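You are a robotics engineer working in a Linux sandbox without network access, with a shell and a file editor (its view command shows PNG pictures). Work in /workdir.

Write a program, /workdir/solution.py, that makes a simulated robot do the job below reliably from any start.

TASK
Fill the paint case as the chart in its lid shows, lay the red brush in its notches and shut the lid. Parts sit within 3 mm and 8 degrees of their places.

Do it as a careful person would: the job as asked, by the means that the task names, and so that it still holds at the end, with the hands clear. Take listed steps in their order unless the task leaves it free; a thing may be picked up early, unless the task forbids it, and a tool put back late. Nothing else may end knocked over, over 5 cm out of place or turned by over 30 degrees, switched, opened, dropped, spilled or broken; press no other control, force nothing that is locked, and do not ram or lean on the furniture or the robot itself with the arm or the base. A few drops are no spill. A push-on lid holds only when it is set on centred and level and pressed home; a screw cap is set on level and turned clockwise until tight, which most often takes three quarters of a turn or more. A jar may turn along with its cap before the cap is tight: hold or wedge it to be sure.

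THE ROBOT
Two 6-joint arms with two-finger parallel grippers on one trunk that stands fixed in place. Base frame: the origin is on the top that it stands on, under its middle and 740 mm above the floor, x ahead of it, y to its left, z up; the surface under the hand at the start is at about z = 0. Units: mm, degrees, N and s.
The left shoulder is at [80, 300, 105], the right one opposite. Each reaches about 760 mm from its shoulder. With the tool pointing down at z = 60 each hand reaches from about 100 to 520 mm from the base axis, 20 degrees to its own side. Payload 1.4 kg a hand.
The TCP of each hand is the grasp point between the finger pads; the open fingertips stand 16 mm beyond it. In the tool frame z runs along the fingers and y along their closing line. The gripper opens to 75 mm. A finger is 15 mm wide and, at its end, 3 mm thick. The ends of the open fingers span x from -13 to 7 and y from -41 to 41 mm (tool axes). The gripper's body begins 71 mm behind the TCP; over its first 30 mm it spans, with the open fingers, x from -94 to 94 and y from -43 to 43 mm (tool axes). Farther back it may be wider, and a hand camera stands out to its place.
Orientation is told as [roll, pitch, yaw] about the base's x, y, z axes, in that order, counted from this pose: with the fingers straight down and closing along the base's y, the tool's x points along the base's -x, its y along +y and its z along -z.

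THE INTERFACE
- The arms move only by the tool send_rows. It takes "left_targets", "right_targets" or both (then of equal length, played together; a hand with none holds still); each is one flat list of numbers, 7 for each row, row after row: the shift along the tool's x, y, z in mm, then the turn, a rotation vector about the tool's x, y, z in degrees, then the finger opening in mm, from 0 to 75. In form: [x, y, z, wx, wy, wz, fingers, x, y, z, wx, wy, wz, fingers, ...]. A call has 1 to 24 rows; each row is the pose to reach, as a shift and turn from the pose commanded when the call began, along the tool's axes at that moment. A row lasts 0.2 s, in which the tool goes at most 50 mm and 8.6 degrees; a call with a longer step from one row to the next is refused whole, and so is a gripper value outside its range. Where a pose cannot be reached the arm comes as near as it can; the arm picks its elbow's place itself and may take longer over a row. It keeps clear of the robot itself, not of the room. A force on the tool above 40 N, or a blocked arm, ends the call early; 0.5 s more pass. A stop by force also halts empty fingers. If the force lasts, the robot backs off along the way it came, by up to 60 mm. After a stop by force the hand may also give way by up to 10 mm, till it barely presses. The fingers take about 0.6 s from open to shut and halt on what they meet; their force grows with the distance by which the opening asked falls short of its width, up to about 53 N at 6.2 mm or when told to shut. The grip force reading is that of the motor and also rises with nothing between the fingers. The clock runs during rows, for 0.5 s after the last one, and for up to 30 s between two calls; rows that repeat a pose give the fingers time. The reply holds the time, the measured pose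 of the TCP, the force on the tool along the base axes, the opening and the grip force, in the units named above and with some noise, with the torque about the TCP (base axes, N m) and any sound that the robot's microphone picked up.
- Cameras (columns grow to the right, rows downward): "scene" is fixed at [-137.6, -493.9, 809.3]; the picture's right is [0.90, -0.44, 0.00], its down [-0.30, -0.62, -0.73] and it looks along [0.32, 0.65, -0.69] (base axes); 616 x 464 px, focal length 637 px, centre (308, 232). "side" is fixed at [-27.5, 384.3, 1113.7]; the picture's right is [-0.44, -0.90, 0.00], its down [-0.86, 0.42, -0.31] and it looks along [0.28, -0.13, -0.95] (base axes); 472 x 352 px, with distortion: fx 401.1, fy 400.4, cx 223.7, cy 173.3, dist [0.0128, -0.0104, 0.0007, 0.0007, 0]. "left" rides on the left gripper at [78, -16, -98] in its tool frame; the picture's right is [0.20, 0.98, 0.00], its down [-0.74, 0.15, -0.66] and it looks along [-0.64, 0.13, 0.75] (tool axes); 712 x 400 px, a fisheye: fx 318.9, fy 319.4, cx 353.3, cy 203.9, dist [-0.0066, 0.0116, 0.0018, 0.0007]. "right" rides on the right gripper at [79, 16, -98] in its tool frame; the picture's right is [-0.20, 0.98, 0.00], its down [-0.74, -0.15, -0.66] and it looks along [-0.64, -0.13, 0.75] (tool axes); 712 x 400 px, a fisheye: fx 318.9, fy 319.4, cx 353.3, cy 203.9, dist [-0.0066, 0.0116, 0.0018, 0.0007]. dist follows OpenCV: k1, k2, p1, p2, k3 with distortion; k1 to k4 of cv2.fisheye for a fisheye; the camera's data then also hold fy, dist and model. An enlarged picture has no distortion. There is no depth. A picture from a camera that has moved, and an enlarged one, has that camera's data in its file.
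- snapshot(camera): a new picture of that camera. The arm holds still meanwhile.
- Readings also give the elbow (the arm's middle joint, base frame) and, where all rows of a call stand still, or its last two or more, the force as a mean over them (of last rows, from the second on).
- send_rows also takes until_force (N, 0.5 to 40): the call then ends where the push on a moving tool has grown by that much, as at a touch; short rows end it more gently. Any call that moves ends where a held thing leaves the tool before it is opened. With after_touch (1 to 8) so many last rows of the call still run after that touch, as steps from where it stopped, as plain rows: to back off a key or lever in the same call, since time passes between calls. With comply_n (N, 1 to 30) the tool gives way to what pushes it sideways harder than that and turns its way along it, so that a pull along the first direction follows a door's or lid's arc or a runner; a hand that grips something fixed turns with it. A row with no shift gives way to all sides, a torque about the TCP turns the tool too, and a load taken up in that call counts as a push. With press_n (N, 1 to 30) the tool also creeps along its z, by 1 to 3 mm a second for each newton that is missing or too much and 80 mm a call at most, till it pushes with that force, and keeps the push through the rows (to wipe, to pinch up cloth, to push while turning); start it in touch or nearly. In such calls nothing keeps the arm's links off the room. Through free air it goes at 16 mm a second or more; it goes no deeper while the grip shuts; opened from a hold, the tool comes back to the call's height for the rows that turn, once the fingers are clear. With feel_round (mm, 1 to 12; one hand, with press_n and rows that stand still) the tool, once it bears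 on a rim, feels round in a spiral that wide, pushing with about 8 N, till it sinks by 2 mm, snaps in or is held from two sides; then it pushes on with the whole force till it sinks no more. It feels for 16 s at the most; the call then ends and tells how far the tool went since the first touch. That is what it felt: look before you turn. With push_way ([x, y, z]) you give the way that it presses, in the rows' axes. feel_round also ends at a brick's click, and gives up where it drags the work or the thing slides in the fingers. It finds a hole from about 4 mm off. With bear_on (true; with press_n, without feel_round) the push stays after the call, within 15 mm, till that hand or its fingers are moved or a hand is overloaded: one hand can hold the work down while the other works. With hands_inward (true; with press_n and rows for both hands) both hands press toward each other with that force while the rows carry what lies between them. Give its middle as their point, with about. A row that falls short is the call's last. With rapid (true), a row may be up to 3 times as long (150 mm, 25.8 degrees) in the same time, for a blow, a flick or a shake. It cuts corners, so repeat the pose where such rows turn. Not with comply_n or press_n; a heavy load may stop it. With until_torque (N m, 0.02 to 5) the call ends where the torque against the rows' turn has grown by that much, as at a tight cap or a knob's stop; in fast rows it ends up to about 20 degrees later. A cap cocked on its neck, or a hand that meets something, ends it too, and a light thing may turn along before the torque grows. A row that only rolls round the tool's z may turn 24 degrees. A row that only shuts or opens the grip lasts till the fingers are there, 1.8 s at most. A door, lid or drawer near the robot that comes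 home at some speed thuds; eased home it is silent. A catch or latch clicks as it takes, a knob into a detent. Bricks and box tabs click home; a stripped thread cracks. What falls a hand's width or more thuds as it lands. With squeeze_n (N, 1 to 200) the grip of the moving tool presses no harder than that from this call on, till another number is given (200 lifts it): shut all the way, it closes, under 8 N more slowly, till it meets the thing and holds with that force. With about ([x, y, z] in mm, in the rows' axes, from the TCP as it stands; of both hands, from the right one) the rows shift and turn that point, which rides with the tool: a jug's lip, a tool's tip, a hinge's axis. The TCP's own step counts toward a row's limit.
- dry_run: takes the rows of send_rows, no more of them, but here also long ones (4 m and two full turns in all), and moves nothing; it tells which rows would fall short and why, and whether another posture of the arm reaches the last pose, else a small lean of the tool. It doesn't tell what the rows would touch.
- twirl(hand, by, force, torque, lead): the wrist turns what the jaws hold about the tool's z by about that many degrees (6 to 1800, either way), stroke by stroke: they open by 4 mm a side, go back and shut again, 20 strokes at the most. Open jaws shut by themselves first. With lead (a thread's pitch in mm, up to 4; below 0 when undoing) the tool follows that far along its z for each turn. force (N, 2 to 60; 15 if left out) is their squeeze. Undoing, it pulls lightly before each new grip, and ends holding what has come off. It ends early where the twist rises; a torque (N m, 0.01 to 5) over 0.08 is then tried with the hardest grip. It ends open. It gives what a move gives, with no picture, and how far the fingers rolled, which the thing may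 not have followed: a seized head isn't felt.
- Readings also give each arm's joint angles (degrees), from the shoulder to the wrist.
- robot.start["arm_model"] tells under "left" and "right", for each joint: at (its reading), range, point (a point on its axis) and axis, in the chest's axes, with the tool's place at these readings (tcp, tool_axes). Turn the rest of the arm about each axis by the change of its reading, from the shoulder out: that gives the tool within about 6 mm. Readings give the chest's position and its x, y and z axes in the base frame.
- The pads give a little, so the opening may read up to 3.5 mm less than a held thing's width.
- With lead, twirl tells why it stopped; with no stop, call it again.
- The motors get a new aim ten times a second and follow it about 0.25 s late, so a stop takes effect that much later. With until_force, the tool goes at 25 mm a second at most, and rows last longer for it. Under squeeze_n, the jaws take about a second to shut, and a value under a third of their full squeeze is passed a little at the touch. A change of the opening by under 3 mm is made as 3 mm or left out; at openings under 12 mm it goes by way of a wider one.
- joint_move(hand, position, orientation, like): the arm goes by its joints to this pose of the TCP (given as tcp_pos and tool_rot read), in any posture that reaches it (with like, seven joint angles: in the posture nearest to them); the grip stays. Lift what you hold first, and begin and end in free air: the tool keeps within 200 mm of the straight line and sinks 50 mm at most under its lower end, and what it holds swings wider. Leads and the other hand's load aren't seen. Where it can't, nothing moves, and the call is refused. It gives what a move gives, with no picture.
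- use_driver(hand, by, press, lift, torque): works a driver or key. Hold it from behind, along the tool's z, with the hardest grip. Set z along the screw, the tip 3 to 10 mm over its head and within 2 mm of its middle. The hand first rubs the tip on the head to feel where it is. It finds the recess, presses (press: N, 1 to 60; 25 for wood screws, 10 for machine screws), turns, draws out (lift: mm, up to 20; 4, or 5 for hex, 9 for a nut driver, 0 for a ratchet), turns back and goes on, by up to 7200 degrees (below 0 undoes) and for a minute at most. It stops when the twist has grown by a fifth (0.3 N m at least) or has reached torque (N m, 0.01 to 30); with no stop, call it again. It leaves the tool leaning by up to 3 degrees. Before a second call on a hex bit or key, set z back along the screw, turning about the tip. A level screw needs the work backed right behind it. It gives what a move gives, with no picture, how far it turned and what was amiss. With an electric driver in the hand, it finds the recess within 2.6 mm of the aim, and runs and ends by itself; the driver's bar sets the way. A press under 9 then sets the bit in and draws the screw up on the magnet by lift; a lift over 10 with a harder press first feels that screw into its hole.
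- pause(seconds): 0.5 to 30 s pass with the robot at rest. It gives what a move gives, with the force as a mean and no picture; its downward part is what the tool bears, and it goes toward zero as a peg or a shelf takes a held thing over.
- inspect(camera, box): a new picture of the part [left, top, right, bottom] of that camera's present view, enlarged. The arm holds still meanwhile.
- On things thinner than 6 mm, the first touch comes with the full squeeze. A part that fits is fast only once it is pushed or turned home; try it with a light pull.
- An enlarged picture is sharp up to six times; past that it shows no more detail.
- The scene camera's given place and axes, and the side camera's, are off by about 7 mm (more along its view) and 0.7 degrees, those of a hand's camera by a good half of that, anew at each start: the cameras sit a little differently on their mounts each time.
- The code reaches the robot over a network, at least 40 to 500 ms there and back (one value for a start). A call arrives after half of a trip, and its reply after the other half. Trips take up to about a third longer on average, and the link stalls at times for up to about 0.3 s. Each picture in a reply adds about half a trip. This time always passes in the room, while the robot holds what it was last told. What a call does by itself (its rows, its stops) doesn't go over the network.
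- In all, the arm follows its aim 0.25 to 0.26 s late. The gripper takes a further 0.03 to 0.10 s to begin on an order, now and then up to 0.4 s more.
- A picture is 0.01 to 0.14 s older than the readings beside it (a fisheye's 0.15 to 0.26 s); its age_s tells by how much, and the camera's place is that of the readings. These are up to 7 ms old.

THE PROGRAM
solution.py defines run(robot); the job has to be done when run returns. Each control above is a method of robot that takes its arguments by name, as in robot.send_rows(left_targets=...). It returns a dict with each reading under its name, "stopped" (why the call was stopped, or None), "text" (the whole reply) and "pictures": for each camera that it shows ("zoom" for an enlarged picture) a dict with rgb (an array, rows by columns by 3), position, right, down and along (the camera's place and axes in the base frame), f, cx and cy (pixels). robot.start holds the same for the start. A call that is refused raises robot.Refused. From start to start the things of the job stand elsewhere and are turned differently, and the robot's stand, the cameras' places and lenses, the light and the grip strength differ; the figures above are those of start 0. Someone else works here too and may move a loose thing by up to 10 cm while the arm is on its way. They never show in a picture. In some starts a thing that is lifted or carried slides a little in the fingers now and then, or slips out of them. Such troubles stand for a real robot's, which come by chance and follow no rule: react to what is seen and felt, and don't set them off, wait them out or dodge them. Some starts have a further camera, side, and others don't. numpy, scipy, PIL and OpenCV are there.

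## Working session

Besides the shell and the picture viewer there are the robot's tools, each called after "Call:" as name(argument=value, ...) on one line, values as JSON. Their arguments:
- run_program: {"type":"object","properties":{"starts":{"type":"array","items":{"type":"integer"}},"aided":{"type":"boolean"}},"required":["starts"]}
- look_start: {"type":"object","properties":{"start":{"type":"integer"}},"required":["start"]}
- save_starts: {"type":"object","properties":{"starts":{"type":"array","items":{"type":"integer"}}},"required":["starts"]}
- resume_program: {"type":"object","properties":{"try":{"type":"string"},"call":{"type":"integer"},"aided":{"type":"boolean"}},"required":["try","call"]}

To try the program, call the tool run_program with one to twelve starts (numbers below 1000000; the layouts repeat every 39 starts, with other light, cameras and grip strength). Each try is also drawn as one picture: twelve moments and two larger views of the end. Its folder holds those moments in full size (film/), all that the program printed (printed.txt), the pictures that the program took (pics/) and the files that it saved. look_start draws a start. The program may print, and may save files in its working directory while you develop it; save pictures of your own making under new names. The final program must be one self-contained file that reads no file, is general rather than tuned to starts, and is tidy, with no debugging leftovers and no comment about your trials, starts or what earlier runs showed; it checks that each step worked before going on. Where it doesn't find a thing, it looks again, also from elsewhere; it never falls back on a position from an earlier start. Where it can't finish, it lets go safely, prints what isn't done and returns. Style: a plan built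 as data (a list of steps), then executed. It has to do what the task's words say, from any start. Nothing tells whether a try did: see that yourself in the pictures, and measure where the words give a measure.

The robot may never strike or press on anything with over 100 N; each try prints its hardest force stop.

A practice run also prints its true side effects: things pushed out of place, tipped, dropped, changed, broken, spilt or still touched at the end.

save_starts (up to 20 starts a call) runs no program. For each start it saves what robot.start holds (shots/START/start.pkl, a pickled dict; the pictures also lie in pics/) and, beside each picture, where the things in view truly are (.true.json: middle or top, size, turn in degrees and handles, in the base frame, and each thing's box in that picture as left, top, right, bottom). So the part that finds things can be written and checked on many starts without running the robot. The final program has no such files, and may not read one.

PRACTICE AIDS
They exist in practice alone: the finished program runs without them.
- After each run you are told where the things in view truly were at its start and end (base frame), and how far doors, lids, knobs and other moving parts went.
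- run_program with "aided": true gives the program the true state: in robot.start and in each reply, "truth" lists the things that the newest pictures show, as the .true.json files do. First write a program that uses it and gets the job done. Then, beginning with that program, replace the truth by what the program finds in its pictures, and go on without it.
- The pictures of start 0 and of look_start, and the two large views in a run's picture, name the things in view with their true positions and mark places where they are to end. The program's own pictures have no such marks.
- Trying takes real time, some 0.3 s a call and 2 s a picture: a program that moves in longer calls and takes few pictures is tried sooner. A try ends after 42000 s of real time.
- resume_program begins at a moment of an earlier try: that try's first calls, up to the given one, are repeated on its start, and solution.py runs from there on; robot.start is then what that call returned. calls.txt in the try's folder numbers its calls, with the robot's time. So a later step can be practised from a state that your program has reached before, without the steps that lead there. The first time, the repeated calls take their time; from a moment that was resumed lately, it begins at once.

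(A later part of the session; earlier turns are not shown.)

```bash
cd /workdir; cat src/60_job.py src/62_carry.py
```

```text
# ---------------------------------------------------------------------------
# Getting about and looking round
# ---------------------------------------------------------------------------

def other(side):
    return "right" if side == "left" else "left"


def shifted(before, after, period=360):
    return norm(before[:2, 3] - after[:2, 3]) > 16 or abs(wrap(yaw_of(before) - yaw_of(after), period)) > 9


class Rig:
    """The two arms and the cameras in the scene."""

    def __init__(self, robot):
        self.robot, self.rng = robot, np.random.default_rng(0)
        self.reckoning = Reckoning()
        self.arms = {side: Arm(robot, side, self.reckoning) for side in SIDE}
        self.scene = Scene([arm.shadow() for arm in self.arms.values()] + [block(HERE, (-50, -50, 0), (50, 50, 1))])
        self.fixed = {name: Picture(data) for name, data in robot.start["pictures"].items() if name not in SIDE}

    def space(self, arm, opening, without=None, other_at=None, loaded=True):
        """The room for an arm; other_at is a tool frame at which to imagine the other arm."""
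        mate = self.arms[other(arm.side)]
        return Space(arm.side, self.scene.obstacles(without), opening, arm.load_balls() if loaded else None,
                     mate.balls(other_at), arm.spoilt)

    def travel(self, arm, goal, opening=None, wary=False):
        """Go to a tool frame by a clear way. If wary, stop short of it to see that the case has stayed put."""
        opening = arm.opening if opening is None else opening
        way = self.space(arm, arm.width if arm.load else max(opening, arm.opening)).way(arm.aim, goal, self.rng)
        if way is None:
            raise Blocked(f"no clear way for the {arm.side} arm")
        pace = 2.0 if arm.load else 3.5
        far = np.flatnonzero(norm(way[:, :3, 3] - goal[:3, 3]) > 90)
        if wary and len(far) > 3:
            arm.move(way[:far[-1] + 1], opening, pace)
            case, way = self.scene.case, way[far[-1] + 1:]
            self.glance(arm)
            if shifted(case, self.scene.case):
                raise Moved("the case")
        arm.move(way, opening, pace)

    def berth(self, arm):
        """A place near its own base where an arm is out of the way."""
        space = Space(arm.side, self.scene.obstacles(), OPEN)
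        out = SIDE[arm.side]
        tools = space.tools([(bearing * out, radius, z, 0, pitch, 0) for bearing in (30, 10, -10, -30)
                             for radius in (190, 240) for z, pitch in ((130, -10), (205, -25))])
        return tools[np.argmax(np.minimum(space.gaps(tools), 20) - 0.1 * np.arange(len(tools)))]

    def park(self, arm):
        berth = self.berth(arm)
        if norm(arm.aim[:3, 3] - berth[:3, 3]) > 10 or norm(to_vector(inv(arm.aim) @ berth)[3:]) > 5:
            self.travel(arm, berth)

    def hide_robot(self, picture, looking=None):
        for arm in self.arms.values():
            centres, radii = arm.balls()
            count = sum(map(len, LINK_BALLS[:2])) if arm is looking else len(radii)
            picture.hide_balls(centres[:count], np.maximum(radii[:count], 9))
        for post in POSTS:
            centres = line(post.a, post.b, 20)
            picture.hide_balls(centres, np.full(len(centres), post.radius))
        return picture

    def glance(self, arm):
        """Take in a wide picture from a hand's camera."""
        picture = self.hide_robot(arm.glance(), arm)
        if arm.load:
            arm.hide_load(picture, 6.0)
        return picture, self.scene.take_in(picture, arm)

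    def zoom_fixed(self, name, middle, reach):
        """Take in a fixed camera's enlarged picture of a square on the table, if that is in its view."""
        lens = self.fixed[name]
        pixels = lens.pixels(middle + grid((-reach, reach), (-reach, reach), (0, 30)))
        low, high = np.clip(pixels.min(0), 0, lens.size), np.clip(pixels.max(0), 0, lens.size)
        if (high - low).min() > 25 and np.abs(pixels).max() < 5000:
            zoom = self.robot.inspect(camera=name, box=np.r_[low, high].astype(int).tolist())["pictures"]["zoom"]
            self.scene.take_in(self.hide_robot(Picture(zoom, lens.gain)))

    def scan_fixed(self):
        """Go over the table with the fixed cameras wherever something may still be hiding."""
        for name, lens in self.fixed.items():
            picture = self.hide_robot(Picture(self.robot.snapshot(camera=name)["pictures"][name], lens.gain))
            self.scene.take_in(picture)
            tiles = list(grid((20, 290, 540), (-420, -140, 140, 420), (0,)))
            while tiles and not self.scene.complete():
                places, weights = self.scene.hiding_places()
                weights = weights * picture.shows(picture.pixels(places)) * (self.scene.table.at(
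                    self.scene.table.to_edge, places) > 0) * in_sight(places, picture.pose[:3, 3], self.scene.lid_blocks())
                gains = [weights @ (np.abs(places - tile)[:, :2].max(1) < 150) for tile in tiles]
                if max(gains) < 1.0:
                    break
                self.zoom_fixed(name, tiles.pop(int(np.argmax(gains))), 175)

    def view(self, places, weights, normal=(0, 0, 1), least=0.5, sides=tuple(SIDE)):
        """Move a hand to where its camera sees most of the places, and take that in. False if there is no such view."""
        if len(places) > 350:
            chosen = self.rng.choice(len(places), 350, p=weights / weights.sum())
            places, weights = places[chosen], np.full(350, weights.sum() / 350)
        offers = []
        for arm in (self.arms[side] for side in sides if not self.arms[side].load and self.arms[side].at_lid is None):
            space = self.space(arm, OPEN)
            options = self.rng.uniform((-130, 130, 70, -118, -60, -40), (130, 620, 330, 118, 15, 40), (4000, 6))
            options = options[joint_room(joints_of(arm.side, space.tools(options))) > 6]
            cameras = space.tools(options) @ arm.mount
            way = cameras[:, None, :3, 3] - places
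            worth = (arm.lens.shows(arm.lens.project(apply(inv(cameras), places)), 30) * ramp(norm(way), 640, 330)
                     * ramp((unit(way) * normal).sum(-1), 0.2, 0.6)
                     * in_sight(places, cameras[:, None, :3, 3], self.scene.lid_blocks()[:1])) @ weights
            rating = worth / (1 + space.length(options, space.coordinates(arm.aim)) / 2500)
            best = np.argsort(-rating)[:200]
            best = best[(space.gaps(space.tools(options[best])) > 18) & (worth[best] > least)]
            offers += [(rating[k], arm, space, space.tools(options[k])) for k in best[:3]]
        for _, arm, space, tool in sorted(offers, key=lambda offer: -offer[0]):
            way = space.way(arm.aim, tool, self.rng)
            if way is not None:
                arm.move(way, OPEN, pace=3.5)
                self.glance(arm)
                return True
        return False

    def look_again(self, found):
        """Search afresh for something that is not where it was."""
        self.scene.table.unseen = np.maximum(self.scene.table.unseen, 0.15)
        self.scan_fixed()
        for _ in range(8):
            if found() or not self.view(*self.scene.hiding_places()):
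                break


# ---------------------------------------------------------------------------
# Choosing how to move a part
# ---------------------------------------------------------------------------

STANDOFF = (60.0, 35.0)


@dataclass
class Move:
    rating: float
    arm: Arm
    grip: Grip
    goal: np.ndarray


def rate_stops(space, tools):
    """How well a hand can come down to each tool frame, by its clearance and its joints' room; -inf if not at all."""
    stops = np.array([shift(z=z) @ tools for z in (0.0, 7.0, STANDOFF[-1])])
    room = joint_room(joints_of(space.side, stops)).min(0)
    ratings = np.full(len(tools), -np.inf)
    worth = np.flatnonzero(room > 4)
    if len(worth):
        down, low, high = space.gaps(stops[:, worth]).reshape(3, -1)
        gap = np.minimum(low, high)
        reach = norm(tools[worth, :2, 3] - arm_base(space.side)[:2])
        rating = np.minimum(gap, 9) + 0.4 * np.minimum(room[worth], 14) - 0.008 * reach - 2 * np.maximum(4 - gap, 0)
        ratings[worth] = np.where((down > 0.3) & (gap > 1.5), rating - space.dislike(tools[worth]), -np.inf)
    return ratings


def release_opening(width):
    """Between two seated pans of a row, and beside the brush, the fingers have little room."""
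    return width + (12.0 if width == PAN[1] else NARROW_GAPE)


def free_arms(rig):
    """Each arm that may pick something up, with where the other one will be meanwhile."""
    for arm in rig.arms.values():
        mate = rig.arms[other(arm.side)]
        if arm.at_lid is None:
            yield arm, rig.berth(mate) if mate.at_lid is None else mate.at_lid


def rate_grips(rig, arm, other_at, part, grips, poses, letting_go=False):
    """For each grip and each pose of the part, how well the hand can stand there."""
    openings = np.array([release_opening(grip.width) if letting_go else grip.opening for grip in grips])
    tools = np.reshape([grip.squared if letting_go else grip.tool for grip in grips], (-1, 1, 4, 4))
    tools = np.reshape(poses, (1, -1, 4, 4)) @ tools
    ratings = np.zeros(tools.shape[:2])
    for opening in set(openings):
        some = tools[openings == opening]
        space = rig.space(arm, opening, part, other_at, loaded=False)
        ratings[openings == opening] = scored(partial(rate_stops, space), some.reshape(-1, 4, 4), 300).reshape(some.shape[:2])
    return ratings


def best_first(ratings, things):
    return [(ratings[k], things[k]) for k in np.argsort(-ratings) if ratings[k] > -np.inf]


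def ways_to_pick(rig, part, makeshift=False):
    """For each free arm: the other arm's place, and the rated grips by which it can take the part, best first."""
    grips = part.grips(part.pose[2, 3]) + (part.makeshift_grips() if makeshift else [])
    for arm, other_at in free_arms(rig):
        ratings = rate_grips(rig, arm, other_at, part, grips, part.pose)[:, 0] + [grip.liking for grip in grips]
        yield arm, other_at, best_first(ratings, grips)


def best_grip(rig, part, makeshift=False):
    return max((rated[0][0] for _, _, rated in ways_to_pick(rig, part, makeshift) if rated), default=-np.inf)


def best_move(rig, part, goals, likings=0.0, most_grips=99, makeshift=False):
    """The best way in which one hand can bring a part to one of the goals, or None."""
    found = []
    for arm, other_at, rated in ways_to_pick(rig, part, makeshift):
        if rated and len(goals):
            picks, grips = zip(*rated[:most_grips])
            ratings = np.c_[list(picks)] + rate_grips(rig, arm, other_at, part, grips, goals, letting_go=True) + likings
            i, j = np.unravel_index(ratings.argmax(), ratings.shape)
            found += [Move(ratings[i, j], arm, grips[i], goals[j])] if ratings[i, j] > -np.inf else []
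    return max(found, key=lambda move: move.rating, default=None)


def free_spots(rig, part, near, count=100):
    """Frames at which to let a part go on bare table, well away from everything; mostly near a point."""
    scene, table = rig.scene, rig.scene.table
    x, y, yaw = rig.rng.uniform((100, -450, 0), (520, 450, 360), (2000, 3)).T
    spots = frame(rot(2, yaw), np.column_stack([x, y, np.full(len(x), part.LET_GO_Z)]))
    points = apply(spots, part.BALLS[::2, :3])
    gaps = [o.distance(points) for o in scene.low_blocks(part) + FOOT_PLATES]
    gaps += [o.distance(points) - 50 for o in POSTS + [table]] + [table.at(table.to_edge, points) - 50]
    gaps += [o.distance(points + (0, 0, z)) - 45 for o in lid_blocks(scene.case, LID_OPEN) for z in (0, 150)]
    spots = spots[(np.min(gaps, (0, 2)) > 24) & table.at(table.bare, spots[:, :3, 3])]
    distances = norm(spots[:, :3, 3] - (near + (280, 0, 0)) / 2)
    return spots[np.argsort(distances * rig.rng.uniform(0.3, 1, len(spots)))[:count]]


def move_aside(rig, part, goals=None):
    """A move to a free spot, or None. If there are goals, one more move has to bring the part to one of them."""
    spots, likings = free_spots(rig, part, part.pose[:3, 3]), 0.0
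    if goals is not None:
        grips, onward = part.grips(part.LYING_Z), np.full(len(spots), -np.inf)
        for arm, other_at in free_arms(rig):
            ratings = rate_grips(rig, arm, other_at, part, grips, goals, letting_go=True).max(1)
            for rating, grip in best_first(ratings + [grip.liking for grip in grips], grips)[:8]:
                onward = np.maximum(onward, rating + rate_grips(rig, arm, other_at, part, [grip], spots)[0])
        spots, likings = spots[onward > -np.inf], 1.5 * onward[onward > -np.inf]
    return best_move(rig, part, spots, likings, 6, makeshift=best_grip(rig, part) < 4)


# ---------------------------------------------------------------------------
# Picking up and putting down
# ---------------------------------------------------------------------------

def raised(rig, arm, tool, opening, heights, without=None):
    """The tool frame lifted by the first of the heights that leaves it room."""
    tools = np.array([shift(z=z) @ tool for z in heights])
    room = np.minimum(rig.space(arm, opening, without).gaps(tools), 2 * joint_room(joints_of(arm.side, tools)))
    return tools[np.argmax(np.minimum(room, 10) - 0.01 * np.arange(len(tools)))]


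def look_closely(rig, arm, part):
    """Measure a lying part from near by; gives its frame as this hand sees it."""
    picture = arm.look(apply(part.pose, (0, 0, 8)), 145 if isinstance(part, Pan) else 260)
    fit = part.locate(picture)
    if fit is None:
        rig.scene.lose(part, part.pose)
        raise Moved(f"the {part.NAME}")
    if isinstance(part, Pan):
        colour = pan_colour(picture, fit.pose)
        dbg('colour', np.array2string(colour, precision=2) if colour is not None else None, np.array2string(part.colour, precision=2), picture.sharpness(fit.pose[:3, 3]))  #D
        part.readings += [] if colour is None else [(picture.sharpness(fit.pose[:3, 3]), colour)]
        if part.pose[2, 3] < 1.5 and tilt_of(part.pose) < 1:
            arm.learn(picture, fit, is_case=False)
    return fit.pose


def pick(rig, part, move, still_wanted=lambda: True):
    arm, grip, scene = move.arm, move.grip, rig.scene
    mate, opening = rig.arms[other(arm.side)], grip.opening
    if mate.at_lid is None:
        rig.park(mate)
    planned, case = part.pose, scene.case
    rig.travel(arm, raised(rig, arm, planned @ grip.tool, opening, STANDOFF), opening, wary=near_lid(scene, planned))
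    rig.glance(arm)
    if part not in scene.pans + [scene.brush] or shifted(planned, part.pose, 180) or not still_wanted():
        raise Moved(f"the {part.NAME}")
    if shifted(case, scene.case):
        raise Moved("the case")
    if abs(wrap(yaw_of(part.pose) - yaw_of(planned))) > 90:
        if isinstance(part, Brush):
            raise Moved("the brush")
        part.pose = part.pose @ flat(0, 0, 180)
    if part.doubt > 10:
        part.pose = level(look_closely(rig, arm, part), part.pose[2, 3])
    arm.settle(shift(z=16) @ part.pose @ grip.tool)
    pose = look_closely(rig, arm, part)
    dbg('close', to_vector(inv(part.pose) @ pose), arm.offsets)  #D
    if not still_wanted():
        raise Setback("the pan is not of the colour that it seemed")
    arm.settle(pose @ grip.tool @ inv(arm.tool) @ arm.aim, (0, 0, -9.0))
    arm.move(opening=0, squeeze_n=part.SQUEEZE)
    if not grip.width - 4 < arm.width < max(grip.width + 2, opening - 8):
        arm.move(opening=opening)
        raise Setback(f"the fingers did not close on the {part.NAME}")
    arm.load = Load(part, inv(arm.tool) @ pose, arm.width)
    scene.take_up(part)
    arm.move(raised(rig, arm, arm.aim, arm.width, (33.0, 25.0)), pace=1.2)


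def near_lid(scene, pose):
    return min(box.distance(pose[:3, 3] + (0, 0, 100)) for box in scene.lid_blocks()) < 170


def look_at_load(arm, measure=True):
    """A close picture with the held part marked as hidden in it, after finding anew how that sits in the fingers."""
    load = arm.load
    picture = arm.look(arm.tool[:3, 3], 190 if isinstance(load.part, Pan) else 260)
    if measure:
        load.find(picture, arm.tool)
    arm.hide_load(picture, 0.7)
    return picture


def let_go(rig, arm, opening):
    """Open the fingers and lift them clear."""
    load, arm.load = arm.load, None
    load.part.pose, load.part.doubt = arm.tool @ load.held, 6.0
    arm.move(opening=opening)
    arm.move([shift(z=12) @ arm.aim, raised(rig, arm, arm.aim, opening, (32.0, 24.0))], pace=0.8)


def set_down(rig, arm, *wanted):
    """Stand the held part on the table: at a wanted frame if the way there is clear, else on any free spot."""
    spots = free_spots(rig, arm.load.part, arm.tool[:3, 3], 200)
    tools = shift(z=1) @ spots @ inv(arm.load.held)
    ratings = scored(partial(rate_stops, rig.space(arm, arm.width + GAPE, loaded=False)), tools)
    others = best_first(ratings - 0.02 * norm(tools[:, :3, 3] - arm.tool[:3, 3]), spots)[:20:5]
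    for goal in [*wanted, *(spot for _, spot in others)]:
        with suppress(Blocked):
            rig.travel(arm, raised(rig, arm, goal @ inv(arm.load.held), arm.width, (33.0, 25.0)))
            break
    else:
        raise Setback(f"there is no free spot for the {arm.load.part.NAME}")
    with suppress(Awkward):
        look_at_load(arm)
    part, held = arm.load.part, arm.load.held
    arm.move(shift(z=5) @ goal @ inv(held), pace=0.8)
    arm.lower(held[:3, 3], goal[2, 3] - 1.0, np.array([0, 0, 1.0]))
    let_go(rig, arm, arm.width + GAPE)
    part.pose = level(part.pose, part.LYING_Z)
    rig.glance(arm)


# ---------------------------------------------------------------------------
# Putting parts into the case
# ---------------------------------------------------------------------------

def measure_case(rig, arm, picture):
    """The case's frame as this hand sees it in a close picture."""
    scene = rig.scene
    fit = find_case(picture, scene.case[None], NEAR_STAGES, scene.filled, scene.lid)
    if fit is None:
        raise Moved("the case")
    arm.learn(picture, fit, is_case=True)
    scene.place_case(fit.pose, 4.0)
    return fit.pose


def approach(rig, arm, goals):
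    """Bring the held part over the one of the goals (in the case's frame) that suits its grip, and give that goal."""
    scene, held = rig.scene, arm.load.held
    rig.park(rig.arms[other(arm.side)])
    ratings = rate_stops(rig.space(arm, arm.width + 3, loaded=False), shift(z=2) @ scene.case @ goals @ inv(held))
    if ratings.max() == -np.inf:
        raise Awkward(f"the {arm.load.part.NAME} cannot be put in as it is held")
    goal, case = goals[ratings.argmax()], scene.case
    rig.travel(arm, raised(rig, arm, case @ goal @ inv(held), arm.width, (30.0, 24.0)), wary=True)
    rig.glance(arm)
    if shifted(case, scene.case):
        raise Moved("the case")
    return goal


class Seating:
    """A held pan on its way into a well, which leaves it only half a millimetre a side.

    The pan is tilted, its low corner dipped into the well and slid into the well's corner; then it can go down.
    gaps are from the low corner to the well's two walls, height is that corner's over the tray.
    """

    TILT, HOVER_GAP, DIP = (4.5, 6.0), 3.0, -1.6

    def __init__(self, rig, arm, well):
        self.rig, self.arm, self.mouth = rig, arm, shift(*WELLS[well], TRAY_Z)
        self.place = rig.scene.case @ self.mouth
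        self.signs = max(grid((1, -1), (1, -1)), key=self.rate_corner)
        self.measure()

    @property
    def corner(self):
        return np.r_[self.signs * PAN[:2] / 2, 0]

    def rate_corner(self, signs):
        """The corner toward the arm's base is best, unless the tilted hand would come near the lid."""
        self.signs, arm = signs, self.arm
        tool = self.place @ self.posed(self.HOVER_GAP, 8.0) @ inv(arm.load.gripped)
        room = min(self.rig.space(arm, arm.width, loaded=False).gaps(tool)[0], joint_room(joints_of(arm.side, tool)))
        return min(room, 5) + 0.8 * signs @ np.sign(apply(inv(self.place), arm_base(arm.side))[:2])

    def measure(self, sunk=False):
        """A sunk pan's lower edges are hidden, so its place in the hand is then taken as it was."""
        arm = self.arm
        self.place = measure_case(self.rig, arm, look_at_load(arm, not sunk)) @ self.mouth
        self.pan = inv(self.place) @ arm.tool @ arm.load.held
        low = apply(self.pan, self.corner)
        self.gaps, self.height = WELL_HALF - self.signs * low[:2], low[2]
        dbg('gaps', self.gaps, 'h %.1f' % low[2], 'pan', to_vector(self.pan), 'held', to_vector(arm.load.held)[:3], 'sunk' * sunk)  #D

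    def posed(self, gaps, height, tilt=1.0):
        r = rot(1, self.TILT[1] * tilt * self.signs[0]) @ rot(0, -self.TILT[0] * tilt * self.signs[1])
        return frame(r, np.r_[self.signs * (np.array(WELL_HALF) - gaps), height]) @ shift(*-self.corner)

    def aim_for(self, pan):
        """The aim that moves the pan from where it was measured to this frame."""
        return self.place @ pan @ inv(self.place @ self.pan) @ self.arm.aim

    def hover(self):
        for n in range(7):
            wanted = self.posed(self.HOVER_GAP, 4.0 if self.height < 12 else 6.0)
            aim = between(self.arm.aim, self.aim_for(wanted), [1.0 if n < 2 else 0.7])[0]
            self.arm.settle(aim, self.place[:3, :3] @ np.r_[3 * self.signs, -6])
            self.measure()
            turn = to_vector(inv(wanted) @ self.pan)[3:]
            if (np.abs(self.gaps - self.HOVER_GAP).max() < 1.8 and 1 < self.height < 9
                    and abs(turn[2]) < 0.6 and norm(turn) < 1.8):
                break

    def slide(self):
        """Whether the low corner got into the well's corner."""
        up = self.place[:3, 2]
        self.arm.lower(apply(self.arm.load.held, self.corner), self.place[:3, 3] @ up + self.DIP, up)
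        step = np.r_[self.signs * (self.gaps + 2.8), 0]
        for _ in range(5):
            self.arm.move(shift(*self.place[:3, :3] @ step) @ self.arm.aim, pace=0.2)
            self.measure(sunk=True)
            if self.gaps.min() < (-2.2 if self.height < -1.0 else -0.9):
                break
            if self.gaps.max() < 0.75 and self.height < -0.6:
                return True
            step = np.r_[self.signs * (self.gaps + 0.8) * (self.gaps > 0.6), np.clip(self.DIP - self.height, -2, 1)]
        return False

    def sink(self):
        """Whether the pan went down."""
        self.arm.move([self.aim_for(self.posed(self.gaps, -4.5, 0.8)), self.aim_for(self.posed(self.gaps + 1, -7, 0.1))],
                      pace=0.25)
        self.measure(sunk=True)
        return self.pan[2, 3] < -2.5 and np.abs(self.pan[:2, 3]).max() < 2.8


def seat_pan(rig, arm, well):
    if approach(rig, arm, well_goals(well))[0, 0] < 0:
        arm.load.gripped = arm.load.gripped @ flat(0, 0, 180)
    for _ in range(4):
        seating = Seating(rig, arm, well)
        seating.hover()
        if seating.slide() and seating.sink():
            break
        arm.move(shift(z=14) @ arm.tool, pace=0.5)
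    else:
        raise Awkward("the pan did not go into its well")
    part = arm.load.part
    let_go(rig, arm, release_opening(PAN[np.abs(arm.load.held[1, :2]).argmax()]))
    confirm_seat(rig, arm, part, well)


def confirm_seat(rig, arm, pan, well):
    """See that the pan sits in its well, and that those beside it still do."""
    scene = rig.scene
    scene.seat(pan, well)
    picture = arm.look(apply(scene.case, SEATS[well, :3, 3]), 190)
    try:
        case = measure_case(rig, arm, picture)
    except Moved:
        scene.unseat(well, SEATS[well])
        raise
    for k in list(scene.filled):
        top = apply(case @ SEATS[k], loop(*PAN[:2] / 2, PAN[2], 4))
        if k == well or picture.shows(picture.pixels(top)).all() and picture.sharpness(top).mean() > 2.4:
            pose = find_lodged_pan(picture, case, SEATS[k])
            dbg('lodged', k, None if pose is None else to_vector(inv(SEATS[k]) @ pose))  #D
            if k == well if pose is None else not sits(pose, SEATS[k]):
                scene.unseat(k, SEATS[k] if pose is None else pose)
    if well not in scene.filled:
        raise Setback("the pan does not sit in its well")


def lay_in_notches(rig, arm):
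    scene, brush = rig.scene, arm.load.part
    goal = approach(rig, arm, BRUSH_GOALS)
    height = 14.0
    for _ in range(8):
        place = measure_case(rig, arm, look_at_load(arm)) @ goal
        off = inv(place) @ arm.tool @ arm.load.held
        ends = apply(off, [(-NOTCH_X, 0, 0), (NOTCH_X, 0, 0)])
        dbg('brush off', to_vector(off), 'held', to_vector(arm.load.held)[:3])  #D
        if abs(off[0, 3]) < 1.2 and np.abs(ends[:, 1]).max() < 1.5 and np.ptp(ends[:, 2]) < 2.5 and off[2, 3] < 11:
            break
        upright = frame(rot(0, np.degrees(np.arctan2(off[2, 1], off[2, 2]))), (0, 0, height))
        arm.settle(place @ upright @ inv(place @ off) @ arm.aim)
        height = 8.5
    arm.lower(arm.load.held[:3, 3], (place[:3, 3] + 0.5 * place[:3, 2]) @ place[:3, 2], place[:3, 2])
    let_go(rig, arm, release_opening(2 * BRUSH_RADIUS))
    brush.pose = scene.case @ goal
    confirm_brush(rig, arm)


def confirm_brush(rig, arm):
    scene, brush = rig.scene, rig.scene.brush
    picture = arm.look(brush.pose[:3, 3], 260)
    fit = brush.locate(picture)
    if fit is None:
        scene.lose(brush, brush.pose)
        raise Setback("the brush is not seen in its notches")
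    seen, hidden = inv(picture.pose) @ fit.pose, picture.hidden.copy()
    picture.hide(apply(seen, brush_block(HERE, 1.0).corners()))
    case, picture.hidden = measure_case(rig, arm, picture), hidden
    free = inv(case) @ picture.pose @ seen
    fit = fit_brush(picture, case @ level(free, LAID_Z), 3.0, 0.3)
    laid = free if fit is None else inv(case) @ fit.pose
    brush.pose = scene.case @ level(laid, LAID_Z)
    dbg('laid', to_vector(free), to_vector(laid))  #D
    scene.brush_laid = (norm(laid[:2, 3] - (0, NOTCH_Y)) < 2.2 and abs(yaw_of(laid)) < 3
                        and abs(free[2, 3] - LAID_Z) < 4 and tilt_of(free) < 3.5)
    if not scene.brush_laid:
        raise Setback("the brush does not lie right in its notches")
```

```bash
cd /workdir; cat src/70_survey.py; cat src/40_models.py
```

```text
# ---------------------------------------------------------------------------
# The steps of the job
# ---------------------------------------------------------------------------

def note_first_pictures(rig):
    for picture in rig.fixed.values():
        rig.scene.take_in(rig.hide_robot(picture))
    for arm in rig.arms.values():
        rig.scene.take_in(rig.hide_robot(arm.adopt(rig.robot.start["pictures"][arm.side]), arm), arm)


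def raise_hands(rig):
    """Lift both hands above the height of any open lid."""
    for arm in rig.arms.values():
        space = Space(arm.side, [], OPEN)
        bearing, radius, _, heading = space.coordinates(arm.aim)[:4]
        arm.move(space.tools([(bearing, radius, 205, heading, -20, 0), (bearing, 220, 205, 0, -25, 0)]), OPEN, pace=3)
    rig.scan_fixed()


def find_the_case(rig):
    for _ in range(5):
        if rig.scene.case is None:
            rig.view(*rig.scene.hiding_places())


def read_the_chart(rig):
    scene = rig.scene
    for _ in range(4):
        unread = [k for k, readings in enumerate(scene.swatches) if not readings]
        if unread:
            lid = lid_frame(scene.case, LID_OPEN)
            tray = apply(scene.case, grid(np.linspace(-100, 100, 4), (-40, 40), (TRAY_Z + 1,)))
            places = np.vstack([apply(lid, SWATCHES[unread] * (1, 1, 0) + (0, 0, LID_INNER - 1)), tray])
            normals = np.vstack([np.tile(-lid[:3, 2], (len(unread), 1)), np.tile((0, 0, 1), (len(tray), 1))])
            rig.view(places, np.r_[np.full(len(unread), 8 / len(unread)), np.ones(len(tray))], normals)


def sight_the_case(rig):
    """Once both hands have seen the case, they agree on where things are."""
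    tray = apply(rig.scene.case, grid(np.linspace(-110, 110, 6), (-60, 0, 60), (TRAY_Z + 1,)))
    for side in [*SIDE] * 2:
        if side not in rig.reckoning.sighted:
            rig.view(tray, np.ones(len(tray)), least=4, sides=[side])


def search(rig, found, views=10):
    for _ in range(views):
        if found() or not rig.view(*rig.scene.hiding_places()):
            break


def find_the_parts(rig):
    search(rig, rig.scene.complete)


def look_round(rig, centres, views):
    """Look at what counts as an obstacle near these places only because it has not been seen."""
    table, places = rig.scene.table, Table.CELLS[::4, ::4]
    nearness = ramp(norm(places[:, :, None] - np.array(centres) * (1, 1, 0)).min(-1), 300, 120)
    for _ in range(views):
        weights = nearness * (table.distance(places) < 0) * ramp(table.unseen[::4, ::4], 0.2, 0.8)
        if weights.sum() < 10 or not rig.view(places[weights > 0], weights[weights > 0], least=8):
            break


def round_the_lid(scene):
    return list(apply(scene.case, grid((-120, 0, 120), (-60, 150), (0,))))


def find_the_room(rig):
    look_round(rig, round_the_lid(rig.scene) + [part.pose[:3, 3] for part in rig.scene.lying()], 5)


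def is_trapped(rig, part):
    """Whether a part lies near the lid, where no hand can get at it."""
    return (part.pose is not None and near_lid(rig.scene, part.pose)
            and best_grip(rig, part) < 0 and best_grip(rig, part, makeshift=True) < 2)


def clear_behind_lid(rig, trapped=None):
    """One hand holds the lid forward while the other looks behind it and fetches out what lies there."""
    scene = rig.scene
    behind = apply(scene.case, grid(np.linspace(-110, 110, 8), (112, 135, 160), (8,)))
    trapped = trapped or [pan for pan in scene.assignment().values() if is_trapped(rig, pan)]
    all_found = scene.complete()
    if all_found and not trapped:
        return
    spot = behind[np.argmax(scene.table.at(scene.table.unseen, behind) - 0.002 * norm(behind - behind.mean(0)))]
    fork = best_hold(rig, trapped or [Pan(flat(*spot[:2], yaw_of(scene.case)), 0.0)])
    if fork is None:
        look_round(rig, round_the_lid(scene), 3)
        raise Setback("the lid cannot be held aside")
    helper = rig.arms[other(fork.arm.side)]
    try:
        take_lid(rig, fork)
        if not all_found:
            rig.view(behind, np.ones(len(behind)))
        for part in trapped + [pan for pan in scene.pans if pan not in trapped and under_lid(scene.case, pan.pose)]:
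            if part in scene.lying() and (move := move_aside(rig, part)):
                pick(rig, part, move)
                set_down(rig, helper, move.goal)
    finally:
        with suppress(Setback):
            steady(rig, helper)
            rig.park(helper)
        leave_lid_open(rig, fork)
    if any(is_trapped(rig, part) for part in trapped):
        raise Setback("something is still out of reach behind the lid")


def under_lid(case, pose):
    x, y, _ = apply(inv(case), pose[:3, 3])
    return abs(x) < CASE_HALF[0] + 10 and 0 < y - HINGE[1] < 110


def fetch(rig, wanted, goals):
    """Get the part that wanted() names into a hand that can bring it to a goal (in the case's frame)."""
    scene = rig.scene
    for arm in rig.arms.values():
        if arm.load and arm.load.part is wanted():
            return arm
        if arm.load:
            set_down(rig, arm)
    if wanted() is None:
        rig.look_again(lambda: wanted() is not None)
    for n in range(4):
        part = wanted()
        if part is None:
            clear_behind_lid(rig)
            continue
        direct = best_move(rig, part, scene.case @ goals)
        aside = None if direct and direct.rating > 0 else move_aside(rig, part, scene.case @ goals)
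        if aside:
            pick(rig, part, aside)
            set_down(rig, aside.arm, aside.goal)
        elif direct:
            pick(rig, part, direct, lambda: wanted() is part)
            return direct.arm
        elif n > 0 and near_lid(scene, part.pose):
            clear_behind_lid(rig, [part])
        else:
            round_it = part.pose[:3, 3] + grid(np.linspace(-120, 120, 7), np.linspace(-120, 120, 7), (0,))
            rig.view(round_it, 0.1 + scene.table.at(scene.table.unseen, round_it))
    raise Setback("it is not found, or no hand can take it")


def fill_well(rig, well):
    arm = fetch(rig, lambda: rig.scene.assignment().get(well), well_goals(well))
    try:
        seat_pan(rig, arm, well)
    except Awkward:
        set_down(rig, arm)
        raise


def lay_the_brush(rig):
    arm = fetch(rig, lambda: rig.scene.brush, BRUSH_GOALS)
    try:
        lay_in_notches(rig, arm)
    except Awkward:
        set_down(rig, arm)
        raise


def ease_lid_down(rig):
    """Turn the lid as far down as a hand can follow it, and slip the fingers off."""
    scene = rig.scene
    fork = next((fork for end in (LET_DOWN, 15.0, 35.0, 60.0) for fork in ways_to_fork(rig, end)), None)
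    if fork is None:
        look_round(rig, round_the_lid(scene), 3)
        raise Setback("no hand can turn the lid")
    arm = fork.arm
    try:
        take_lid(rig, fork)
    except Setback:
        if scene.lid > 20:
            leave_lid_open(rig, fork)
            raise
    arm.at_lid, scene.lid = None, 0.0
    away = fork.drawn_back(scene.case, fork.end, 30)
    arm.move([away, raised(rig, arm, away, OPEN, (40.0, 20.0, 0.0))], OPEN, pace=0.8)


def shut_the_lid(rig):
    scene = rig.scene
    if scene.lid > 0:
        ease_lid_down(rig)
    top = apply(scene.case, loop(*CASE_HALF, HINGE[2] + LID_OUTER + 1, 30))
    rig.view(top, np.ones(len(top)))


def withdraw(rig):
    for arm in rig.arms.values():
        if arm.load:
            set_down(rig, arm)
        rig.park(arm)


def steady(rig, arm):
    """After a setback: note whether the hand still holds its part, lift it clear and look round."""
    if arm.load and arm.width < arm.load.width - 4:
        rig.scene.lose(arm.load.part, arm.tool @ arm.load.held)
        arm.load = None
    if arm.tool[2, 3] < 60:
        arm.move(raised(rig, arm, arm.tool, arm.width, (70 - arm.tool[2, 3], 25.0, 12.0)),
                 None if arm.load else max(arm.opening, arm.width + 4))
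        rig.glance(arm)


# ---------------------------------------------------------------------------
# The plan
# ---------------------------------------------------------------------------

@dataclass
class Step:
    """do(rig) is tried till done(scene) holds. A step without done only prepares others, and may be given up."""
    name: str
    do: object
    done: object = None
    tries: int = 3


PLAN = [
    Step("note what the first pictures show", note_first_pictures),
    Step("raise the hands", raise_hands),
    Step("find the case", find_the_case, lambda scene: scene.case is not None),
    Step("let both hands sight the case", sight_the_case),
    Step("read the chart", read_the_chart, lambda scene: all(scene.swatches)),
    Step("find the pans and the brush", find_the_parts),
    Step("see how much room there is", find_the_room),
    Step("fetch out pans from behind the lid", clear_behind_lid),
    *(Step(f"fill well {k % 6 + 1} of the {('back', 'front')[k // 6]} row", partial(fill_well, well=k),
           lambda scene, k=k: k in scene.filled, tries=7) for k in range(len(WELLS))),
    Step("lay the brush in its notches", lay_the_brush, lambda scene: scene.brush_laid, tries=7),
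    Step("shut the lid", shut_the_lid, lambda scene: scene.seen_shut, tries=5),
]


def attempt(rig, step):
    """Try a step once. Gives what went wrong, or None; the hands are then clear of the work again."""
    try:
        return step.do(rig)
    except Exception as setback:
        print(f"{step.name}: {setback}")
        isinstance(setback, Setback) or dbg('!!CRASH', __import__('traceback').format_exc())  #D
        for arm in rig.arms.values():
            if arm.tool[2, 3] < 90 and not isinstance(setback, Moved):
                arm.spoilt.append(arm.tool)
            with suppress(Exception):
                steady(rig, arm)
        return setback


def execute(rig, plan):
    """Always work at the first step that is not done, be it one that has come undone. Gives those left."""
    tries, through = {step.name: step.tries for step in plan}, set()
    while left := [step for step in plan if not (step.done(rig.scene) if step.done else step.name in through)]:
        step = left[0]
        if tries[step.name] <= 0:
            break
        setback = attempt(rig, step)
        tries[step.name] -= 0.4 if isinstance(setback, Moved) else 1
        if setback is None or tries[step.name] <= 0:
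            through.add(step.name)
    return left


def run(robot):
    rig = Rig(robot)
    left = [step.name for step in execute(rig, PLAN) if step.done]
    print("Not done: " + "; ".join(left) if left else "The case is filled, the brush laid in and the lid shut.")
    execute(rig, [Step("draw the hands back", withdraw)])


# ---------------------------------------------------------------------------
# How the things look
# ---------------------------------------------------------------------------

HERE = np.eye(4)
FOUR_WAYS = np.array([(1.0, 0, 0), (-1, 0, 0), (0, 1, 0), (0, -1, 0)])
PAN_MARKS = np.vstack([
    marks(grid((0,), (-9, 0, 9), (15.2,)), NOT_GREEN), marks(loop(10, 16, 15.1, 7), NOT_GREEN, 1.0, 1.5),
    marks([loop(12.1, 18.1, z, 10) for z in (3, 10)], WHITE, 0.7, 0.4),
    marks([loop(16, 22, z, 12) for z in (0, 15)], GREEN, 0.4, 0.4)])
PAN_SOLID = [pan_block(HERE)]
BLOB_CORE = marks(grid((-6, 0, 6), (-6, 0, 6), (15,)), NOT_GREEN)
BLOB_RING = marks(apply(frame(rot(2, np.arange(0, 360, 30))), [(34, 0, 7)]), GREEN, 1.0, 0.0)
BRUSH_MARKS = np.vstack([
    marks(line((-73, 0, 0), (FERRULE[0] - 3, 0, 0), 5), RED),
    marks(grid((-65, -55, 15, 25), (-3.2, 3.2), (0,)), RED, 0.3, 0.0),
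    marks(grid(np.linspace(-70, 60, 10), (-11, 11), (0,)), NOT_RED, 0.2, 1.0),
    marks(grid((-92, -84, 37, 44, 51), (0,), (0,)), NOT_RED, 0.4, 1.0),
    marks(grid((38, 46, 54, 68), (0,), (0,)), NOT_GREEN, 0.7, 0.7),
    marks(grid((35, 47, 55), (0,), (0,)), WHITE, 0.7, 0.0), marks(grid((-100, -92, -84), (0,), (0,)), NOT_WHITE, 0.3, 0.5),
    marks(grid((-90, -70, 70, 90), (-22, 22), (0,)), GREEN, 0.3, 0.0)])


def paint_edges(eye, step):
    x, y = PAINT_HALF
    return outline((-x, -y, PAINT_Z[0]), (x, y, PAINT_Z[1]), 0.0, eye, step, WHITE_BEGINS)


def pan_edges(eye, painted=True):
    """The outline of a pan and of its paint; if no paint shows, the near edges of its top or bottom instead."""
    half = np.r_[PAN[:2] / 2, 0]
    rows = [outline(-half, half + (0, 0, PAINT_Z[0]), PAN_ROUND, eye, 1.5, ANY_EDGE)]
    if eye[2] > PAN[2] and painted:
        return np.vstack(rows + [paint_edges(eye, 1.5)])
    for outward in FOUR_WAYS:
        if (eye - outward * half) @ outward > 0 and not 0 <= eye[2] <= PAN[2]:
            middle = outward * half + (0, 0, PAN_ROUND if eye[2] < 0 else PAINT_Z[0] - PAN_ROUND)
            along = np.cross(outward, (0, 0, 1)) * (half - 1)
            rows.append(edge_points(middle - along, middle + along, outward, 1.5, ANY_EDGE))
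    return np.vstack(rows)


def turned_outline(xs, radii, eye, kind):
    """Edges along the silhouette of a body that is round about its x."""
    toward, slopes = unit(eye * (0, 1, 1)), np.gradient(radii, xs)
    cosines = (radii + slopes * (eye[0] - xs)) / (eye @ toward)
    xs, radii, slopes, cosines = (values[np.abs(cosines) < 1, None] for values in (xs, radii, slopes, cosines))
    rows = []
    for side in (1, -1):
        radial = cosines * toward + side * np.sqrt(1 - cosines ** 2) * np.cross((1, 0, 0), toward)
        points, outward = xs * (1, 0, 0) + radii * radial, unit(radial - slopes * (1, 0, 0))
        rows.append(np.hstack([points, unit(np.cross(outward, eye - points)), outward, np.full_like(xs, kind)]))
    return np.vstack(rows)


def brush_edges(eye):
    """The outlines of the red handle with its round end and of the bristles, and the ferrule's two rims."""
    cap = np.radians(np.arange(-88, 0, 5))
    shaft = np.arange(BRUSH_END - BRUSH_HALF, FERRULE[0], 6)
    rows = [turned_outline(np.r_[shaft[0] + BRUSH_END * np.sin(cap), shaft],
                           (BRUSH_RADIUS - 0.3) * np.r_[np.cos(cap), np.ones(len(shaft))], eye, RED_ENDS),
            turned_outline(np.linspace(68, 76, 8), np.linspace(4.0, 1.2, 8), eye, ANY_EDGE)]
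    for x, kind in zip(FERRULE, (RED_ENDS, WHITE_ENDS)):
        radial = rot(0, np.linspace(-45, 45, 12)) @ unit(eye * (0, 1, 1))
        rows.append(np.hstack([(x, 0, 0) + BRUSH_RADIUS * radial, np.cross((1, 0, 0), radial),
                               np.tile((1, 0, 0, kind), (len(radial), 1))]))
    return np.vstack(rows)


def seated_blocks(filled, pad):
    return [pan_block(SEATS[k], pad) for k in filled]


def well_edges(x, y):
    """The upper edges of a well's four walls."""
    half = np.r_[WELL_HALF, 0]
    rows = []
    for inward in FOUR_WAYS:
        middle, along = (x, y, TRAY_Z) - inward * half, np.cross(inward, (0, 0, 1)) * half
        rows.append(edge_points(middle - along, middle + along, inward, 4, WHITE_ENDS))
    return np.vstack(rows)


WELL_EDGES = [well_edges(*well) for well in WELLS]


def case_edges(filled, lid, eye):
    """The edges of the white tray and the case's outline, as far as the eye sees them."""
    rows = []
    for k in set(range(len(WELLS))) - set(filled):
        top, foot = WELL_EDGES[k].copy(), WELL_EDGES[k].copy()
        top[:, 2] -= 0.15 * (((eye - top[:, :3]) * top[:, 6:9]).sum(1) > 0)
        foot[:, 2] = FLOOR_Z
        mouth = foot[:, :3] + (eye - foot[:, :3]) * (TRAY_Z - FLOOR_Z) / (eye[2] - FLOOR_Z)
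        rows += [top, foot[(np.abs(mouth[:, :2] - WELLS[k]) < np.subtract(WELL_HALF, 0.8)).all(1)]]
    side, front, back = TRAY
    rows += [edge_points((s * side, front, TRAY_Z), (s * side, back, TRAY_Z), (s, 0, 0), 4, WHITE_ENDS) for s in (-1, 1)]
    rows.append(edge_points((-side, back, TRAY_Z), (side, back, TRAY_Z), (0, 1, 0), 4, WHITE_ENDS))
    heights = (TRAY_Z, FLOOR_Z) if front - eye[1] > 0.15 * eye[2] else (TRAY_Z,)
    rows += [edge_points((-side, front, z), (side, front, z), (0, -1, 0), 4 * len(heights), WHITE_ENDS) for z in heights]
    rim = outline((-CASE_HALF[0], -CASE_HALF[1], TRAY_Z - 11), (*CASE_HALF, TRAY_Z + 0.5), 1.0, eye, 8, WOOD_ENDS)
    edges = np.vstack(rows + [rim[rim[:, 1] < CASE_HALF[1] - 5]])
    covers = seated_blocks(filled, 1.5) + [Box(b.pose, b.half, 1.5) for b in notch_blocks(HERE)]
    rows = [edges[in_sight(edges[:, :3], eye, covers)]]
    for seat in SEATS[list(filled), :3, 3]:
        rows.append(paint_edges(eye - seat, 7) + np.r_[seat, np.zeros(7)])
    edges = np.vstack(rows)
    return edges[in_sight(edges[:, :3], eye, lid_blocks(HERE, lid))]


def finger_edges(opening):
    """The outline of the open fingers' ends as the hand's camera sees it."""
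    rows = []
    for s in (1, -1):
        inner = s * opening / 2
        rows += [edge_points((6.8, inner + s * 2.0, 15), (6.8, inner + s * 7.4, -12), (1, s, 0), 1.5, DARK_ENDS),
                 edge_points((-5.3, inner, 15), (-26.5, inner, -11.5), (-1, -s, 0), 2, DARK_ENDS),
                 edge_points((4, inner, 15.5), (-5, inner, 15.2), (0, -s, 0), 1, DARK_ENDS),
                 edge_points((6.8, inner + s * 1.1, 14.7), (6.8, inner + s * 2.1, 14.7), (1, 0, 1), 0.2, DARK_ENDS)]
    return np.vstack(rows)


CASE_SOLID = [block(HERE, (-CASE_HALF[0], -CASE_HALF[1], 0), (*CASE_HALF, TRAY_Z - 1))]


def tray_marks(filled):
    """Marks on the tray, in its wells and on the wood round it, and on the table outside."""
    side, front, back = TRAY
    bars = [(35.0 * k + 1.5 * np.sign(k) * (abs(k) == 3), y, TRAY_Z) for k in range(-3, 4) for y in (-24, -4, 32, 52)]
    bands = grid(np.linspace(-105, 105, 13), (-36.5, 14, 67), (TRAY_Z,))
    wells = [(x + dx, y + dy, TRAY_Z - 1) for k, (x, y) in enumerate(WELLS) if k not in filled
             for dx, dy in grid((-6, 6), (-11, 11))]
    paints = [np.r_[WELLS[k], FLOOR_Z + PAN[2] + 1.1] + at for k in filled for at in grid((-8, 8), (-14, 14), (0,))]
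    channel = grid((-100, -75, -55, -20, 0, 20, 55, 75, 100), (-52, -66), (TRAY_Z - 1,))
    outside = loop(CASE_HALF[0] + 16, CASE_HALF[1] + 16, 0, 25)
    return np.vstack([marks(bars, WHITE), marks(bands, WHITE), marks(wells, WOOD), marks(paints, NOT_WHITE, 0.7, 0.3),
                      marks(channel, WOOD),
                      marks(loop(side + 3.5, back + 3.5, TRAY_Z, 25), WOOD),
                      marks(outside[outside[:, 1] < CASE_HALF[1]], GREEN, 0.4, 0.8)])


def shut_edges(eye):
    return outline((-CASE_HALF[0], -CASE_HALF[1], 0), (*CASE_HALF, HINGE[2] + LID_OUTER), 1.0, eye, 4, WOOD_ENDS)


SHUT_MARKS = np.vstack([marks(grid(np.linspace(-116, 116, 14), np.linspace(-74, 74, 9), (HINGE[2] + LID_OUTER + 1,)), WOOD),
                        marks(loop(CASE_HALF[0] + 7, CASE_HALF[1] + 7, HINGE[2] + LID_OUTER, 10), GREEN, 1.0, 0.3)])
```

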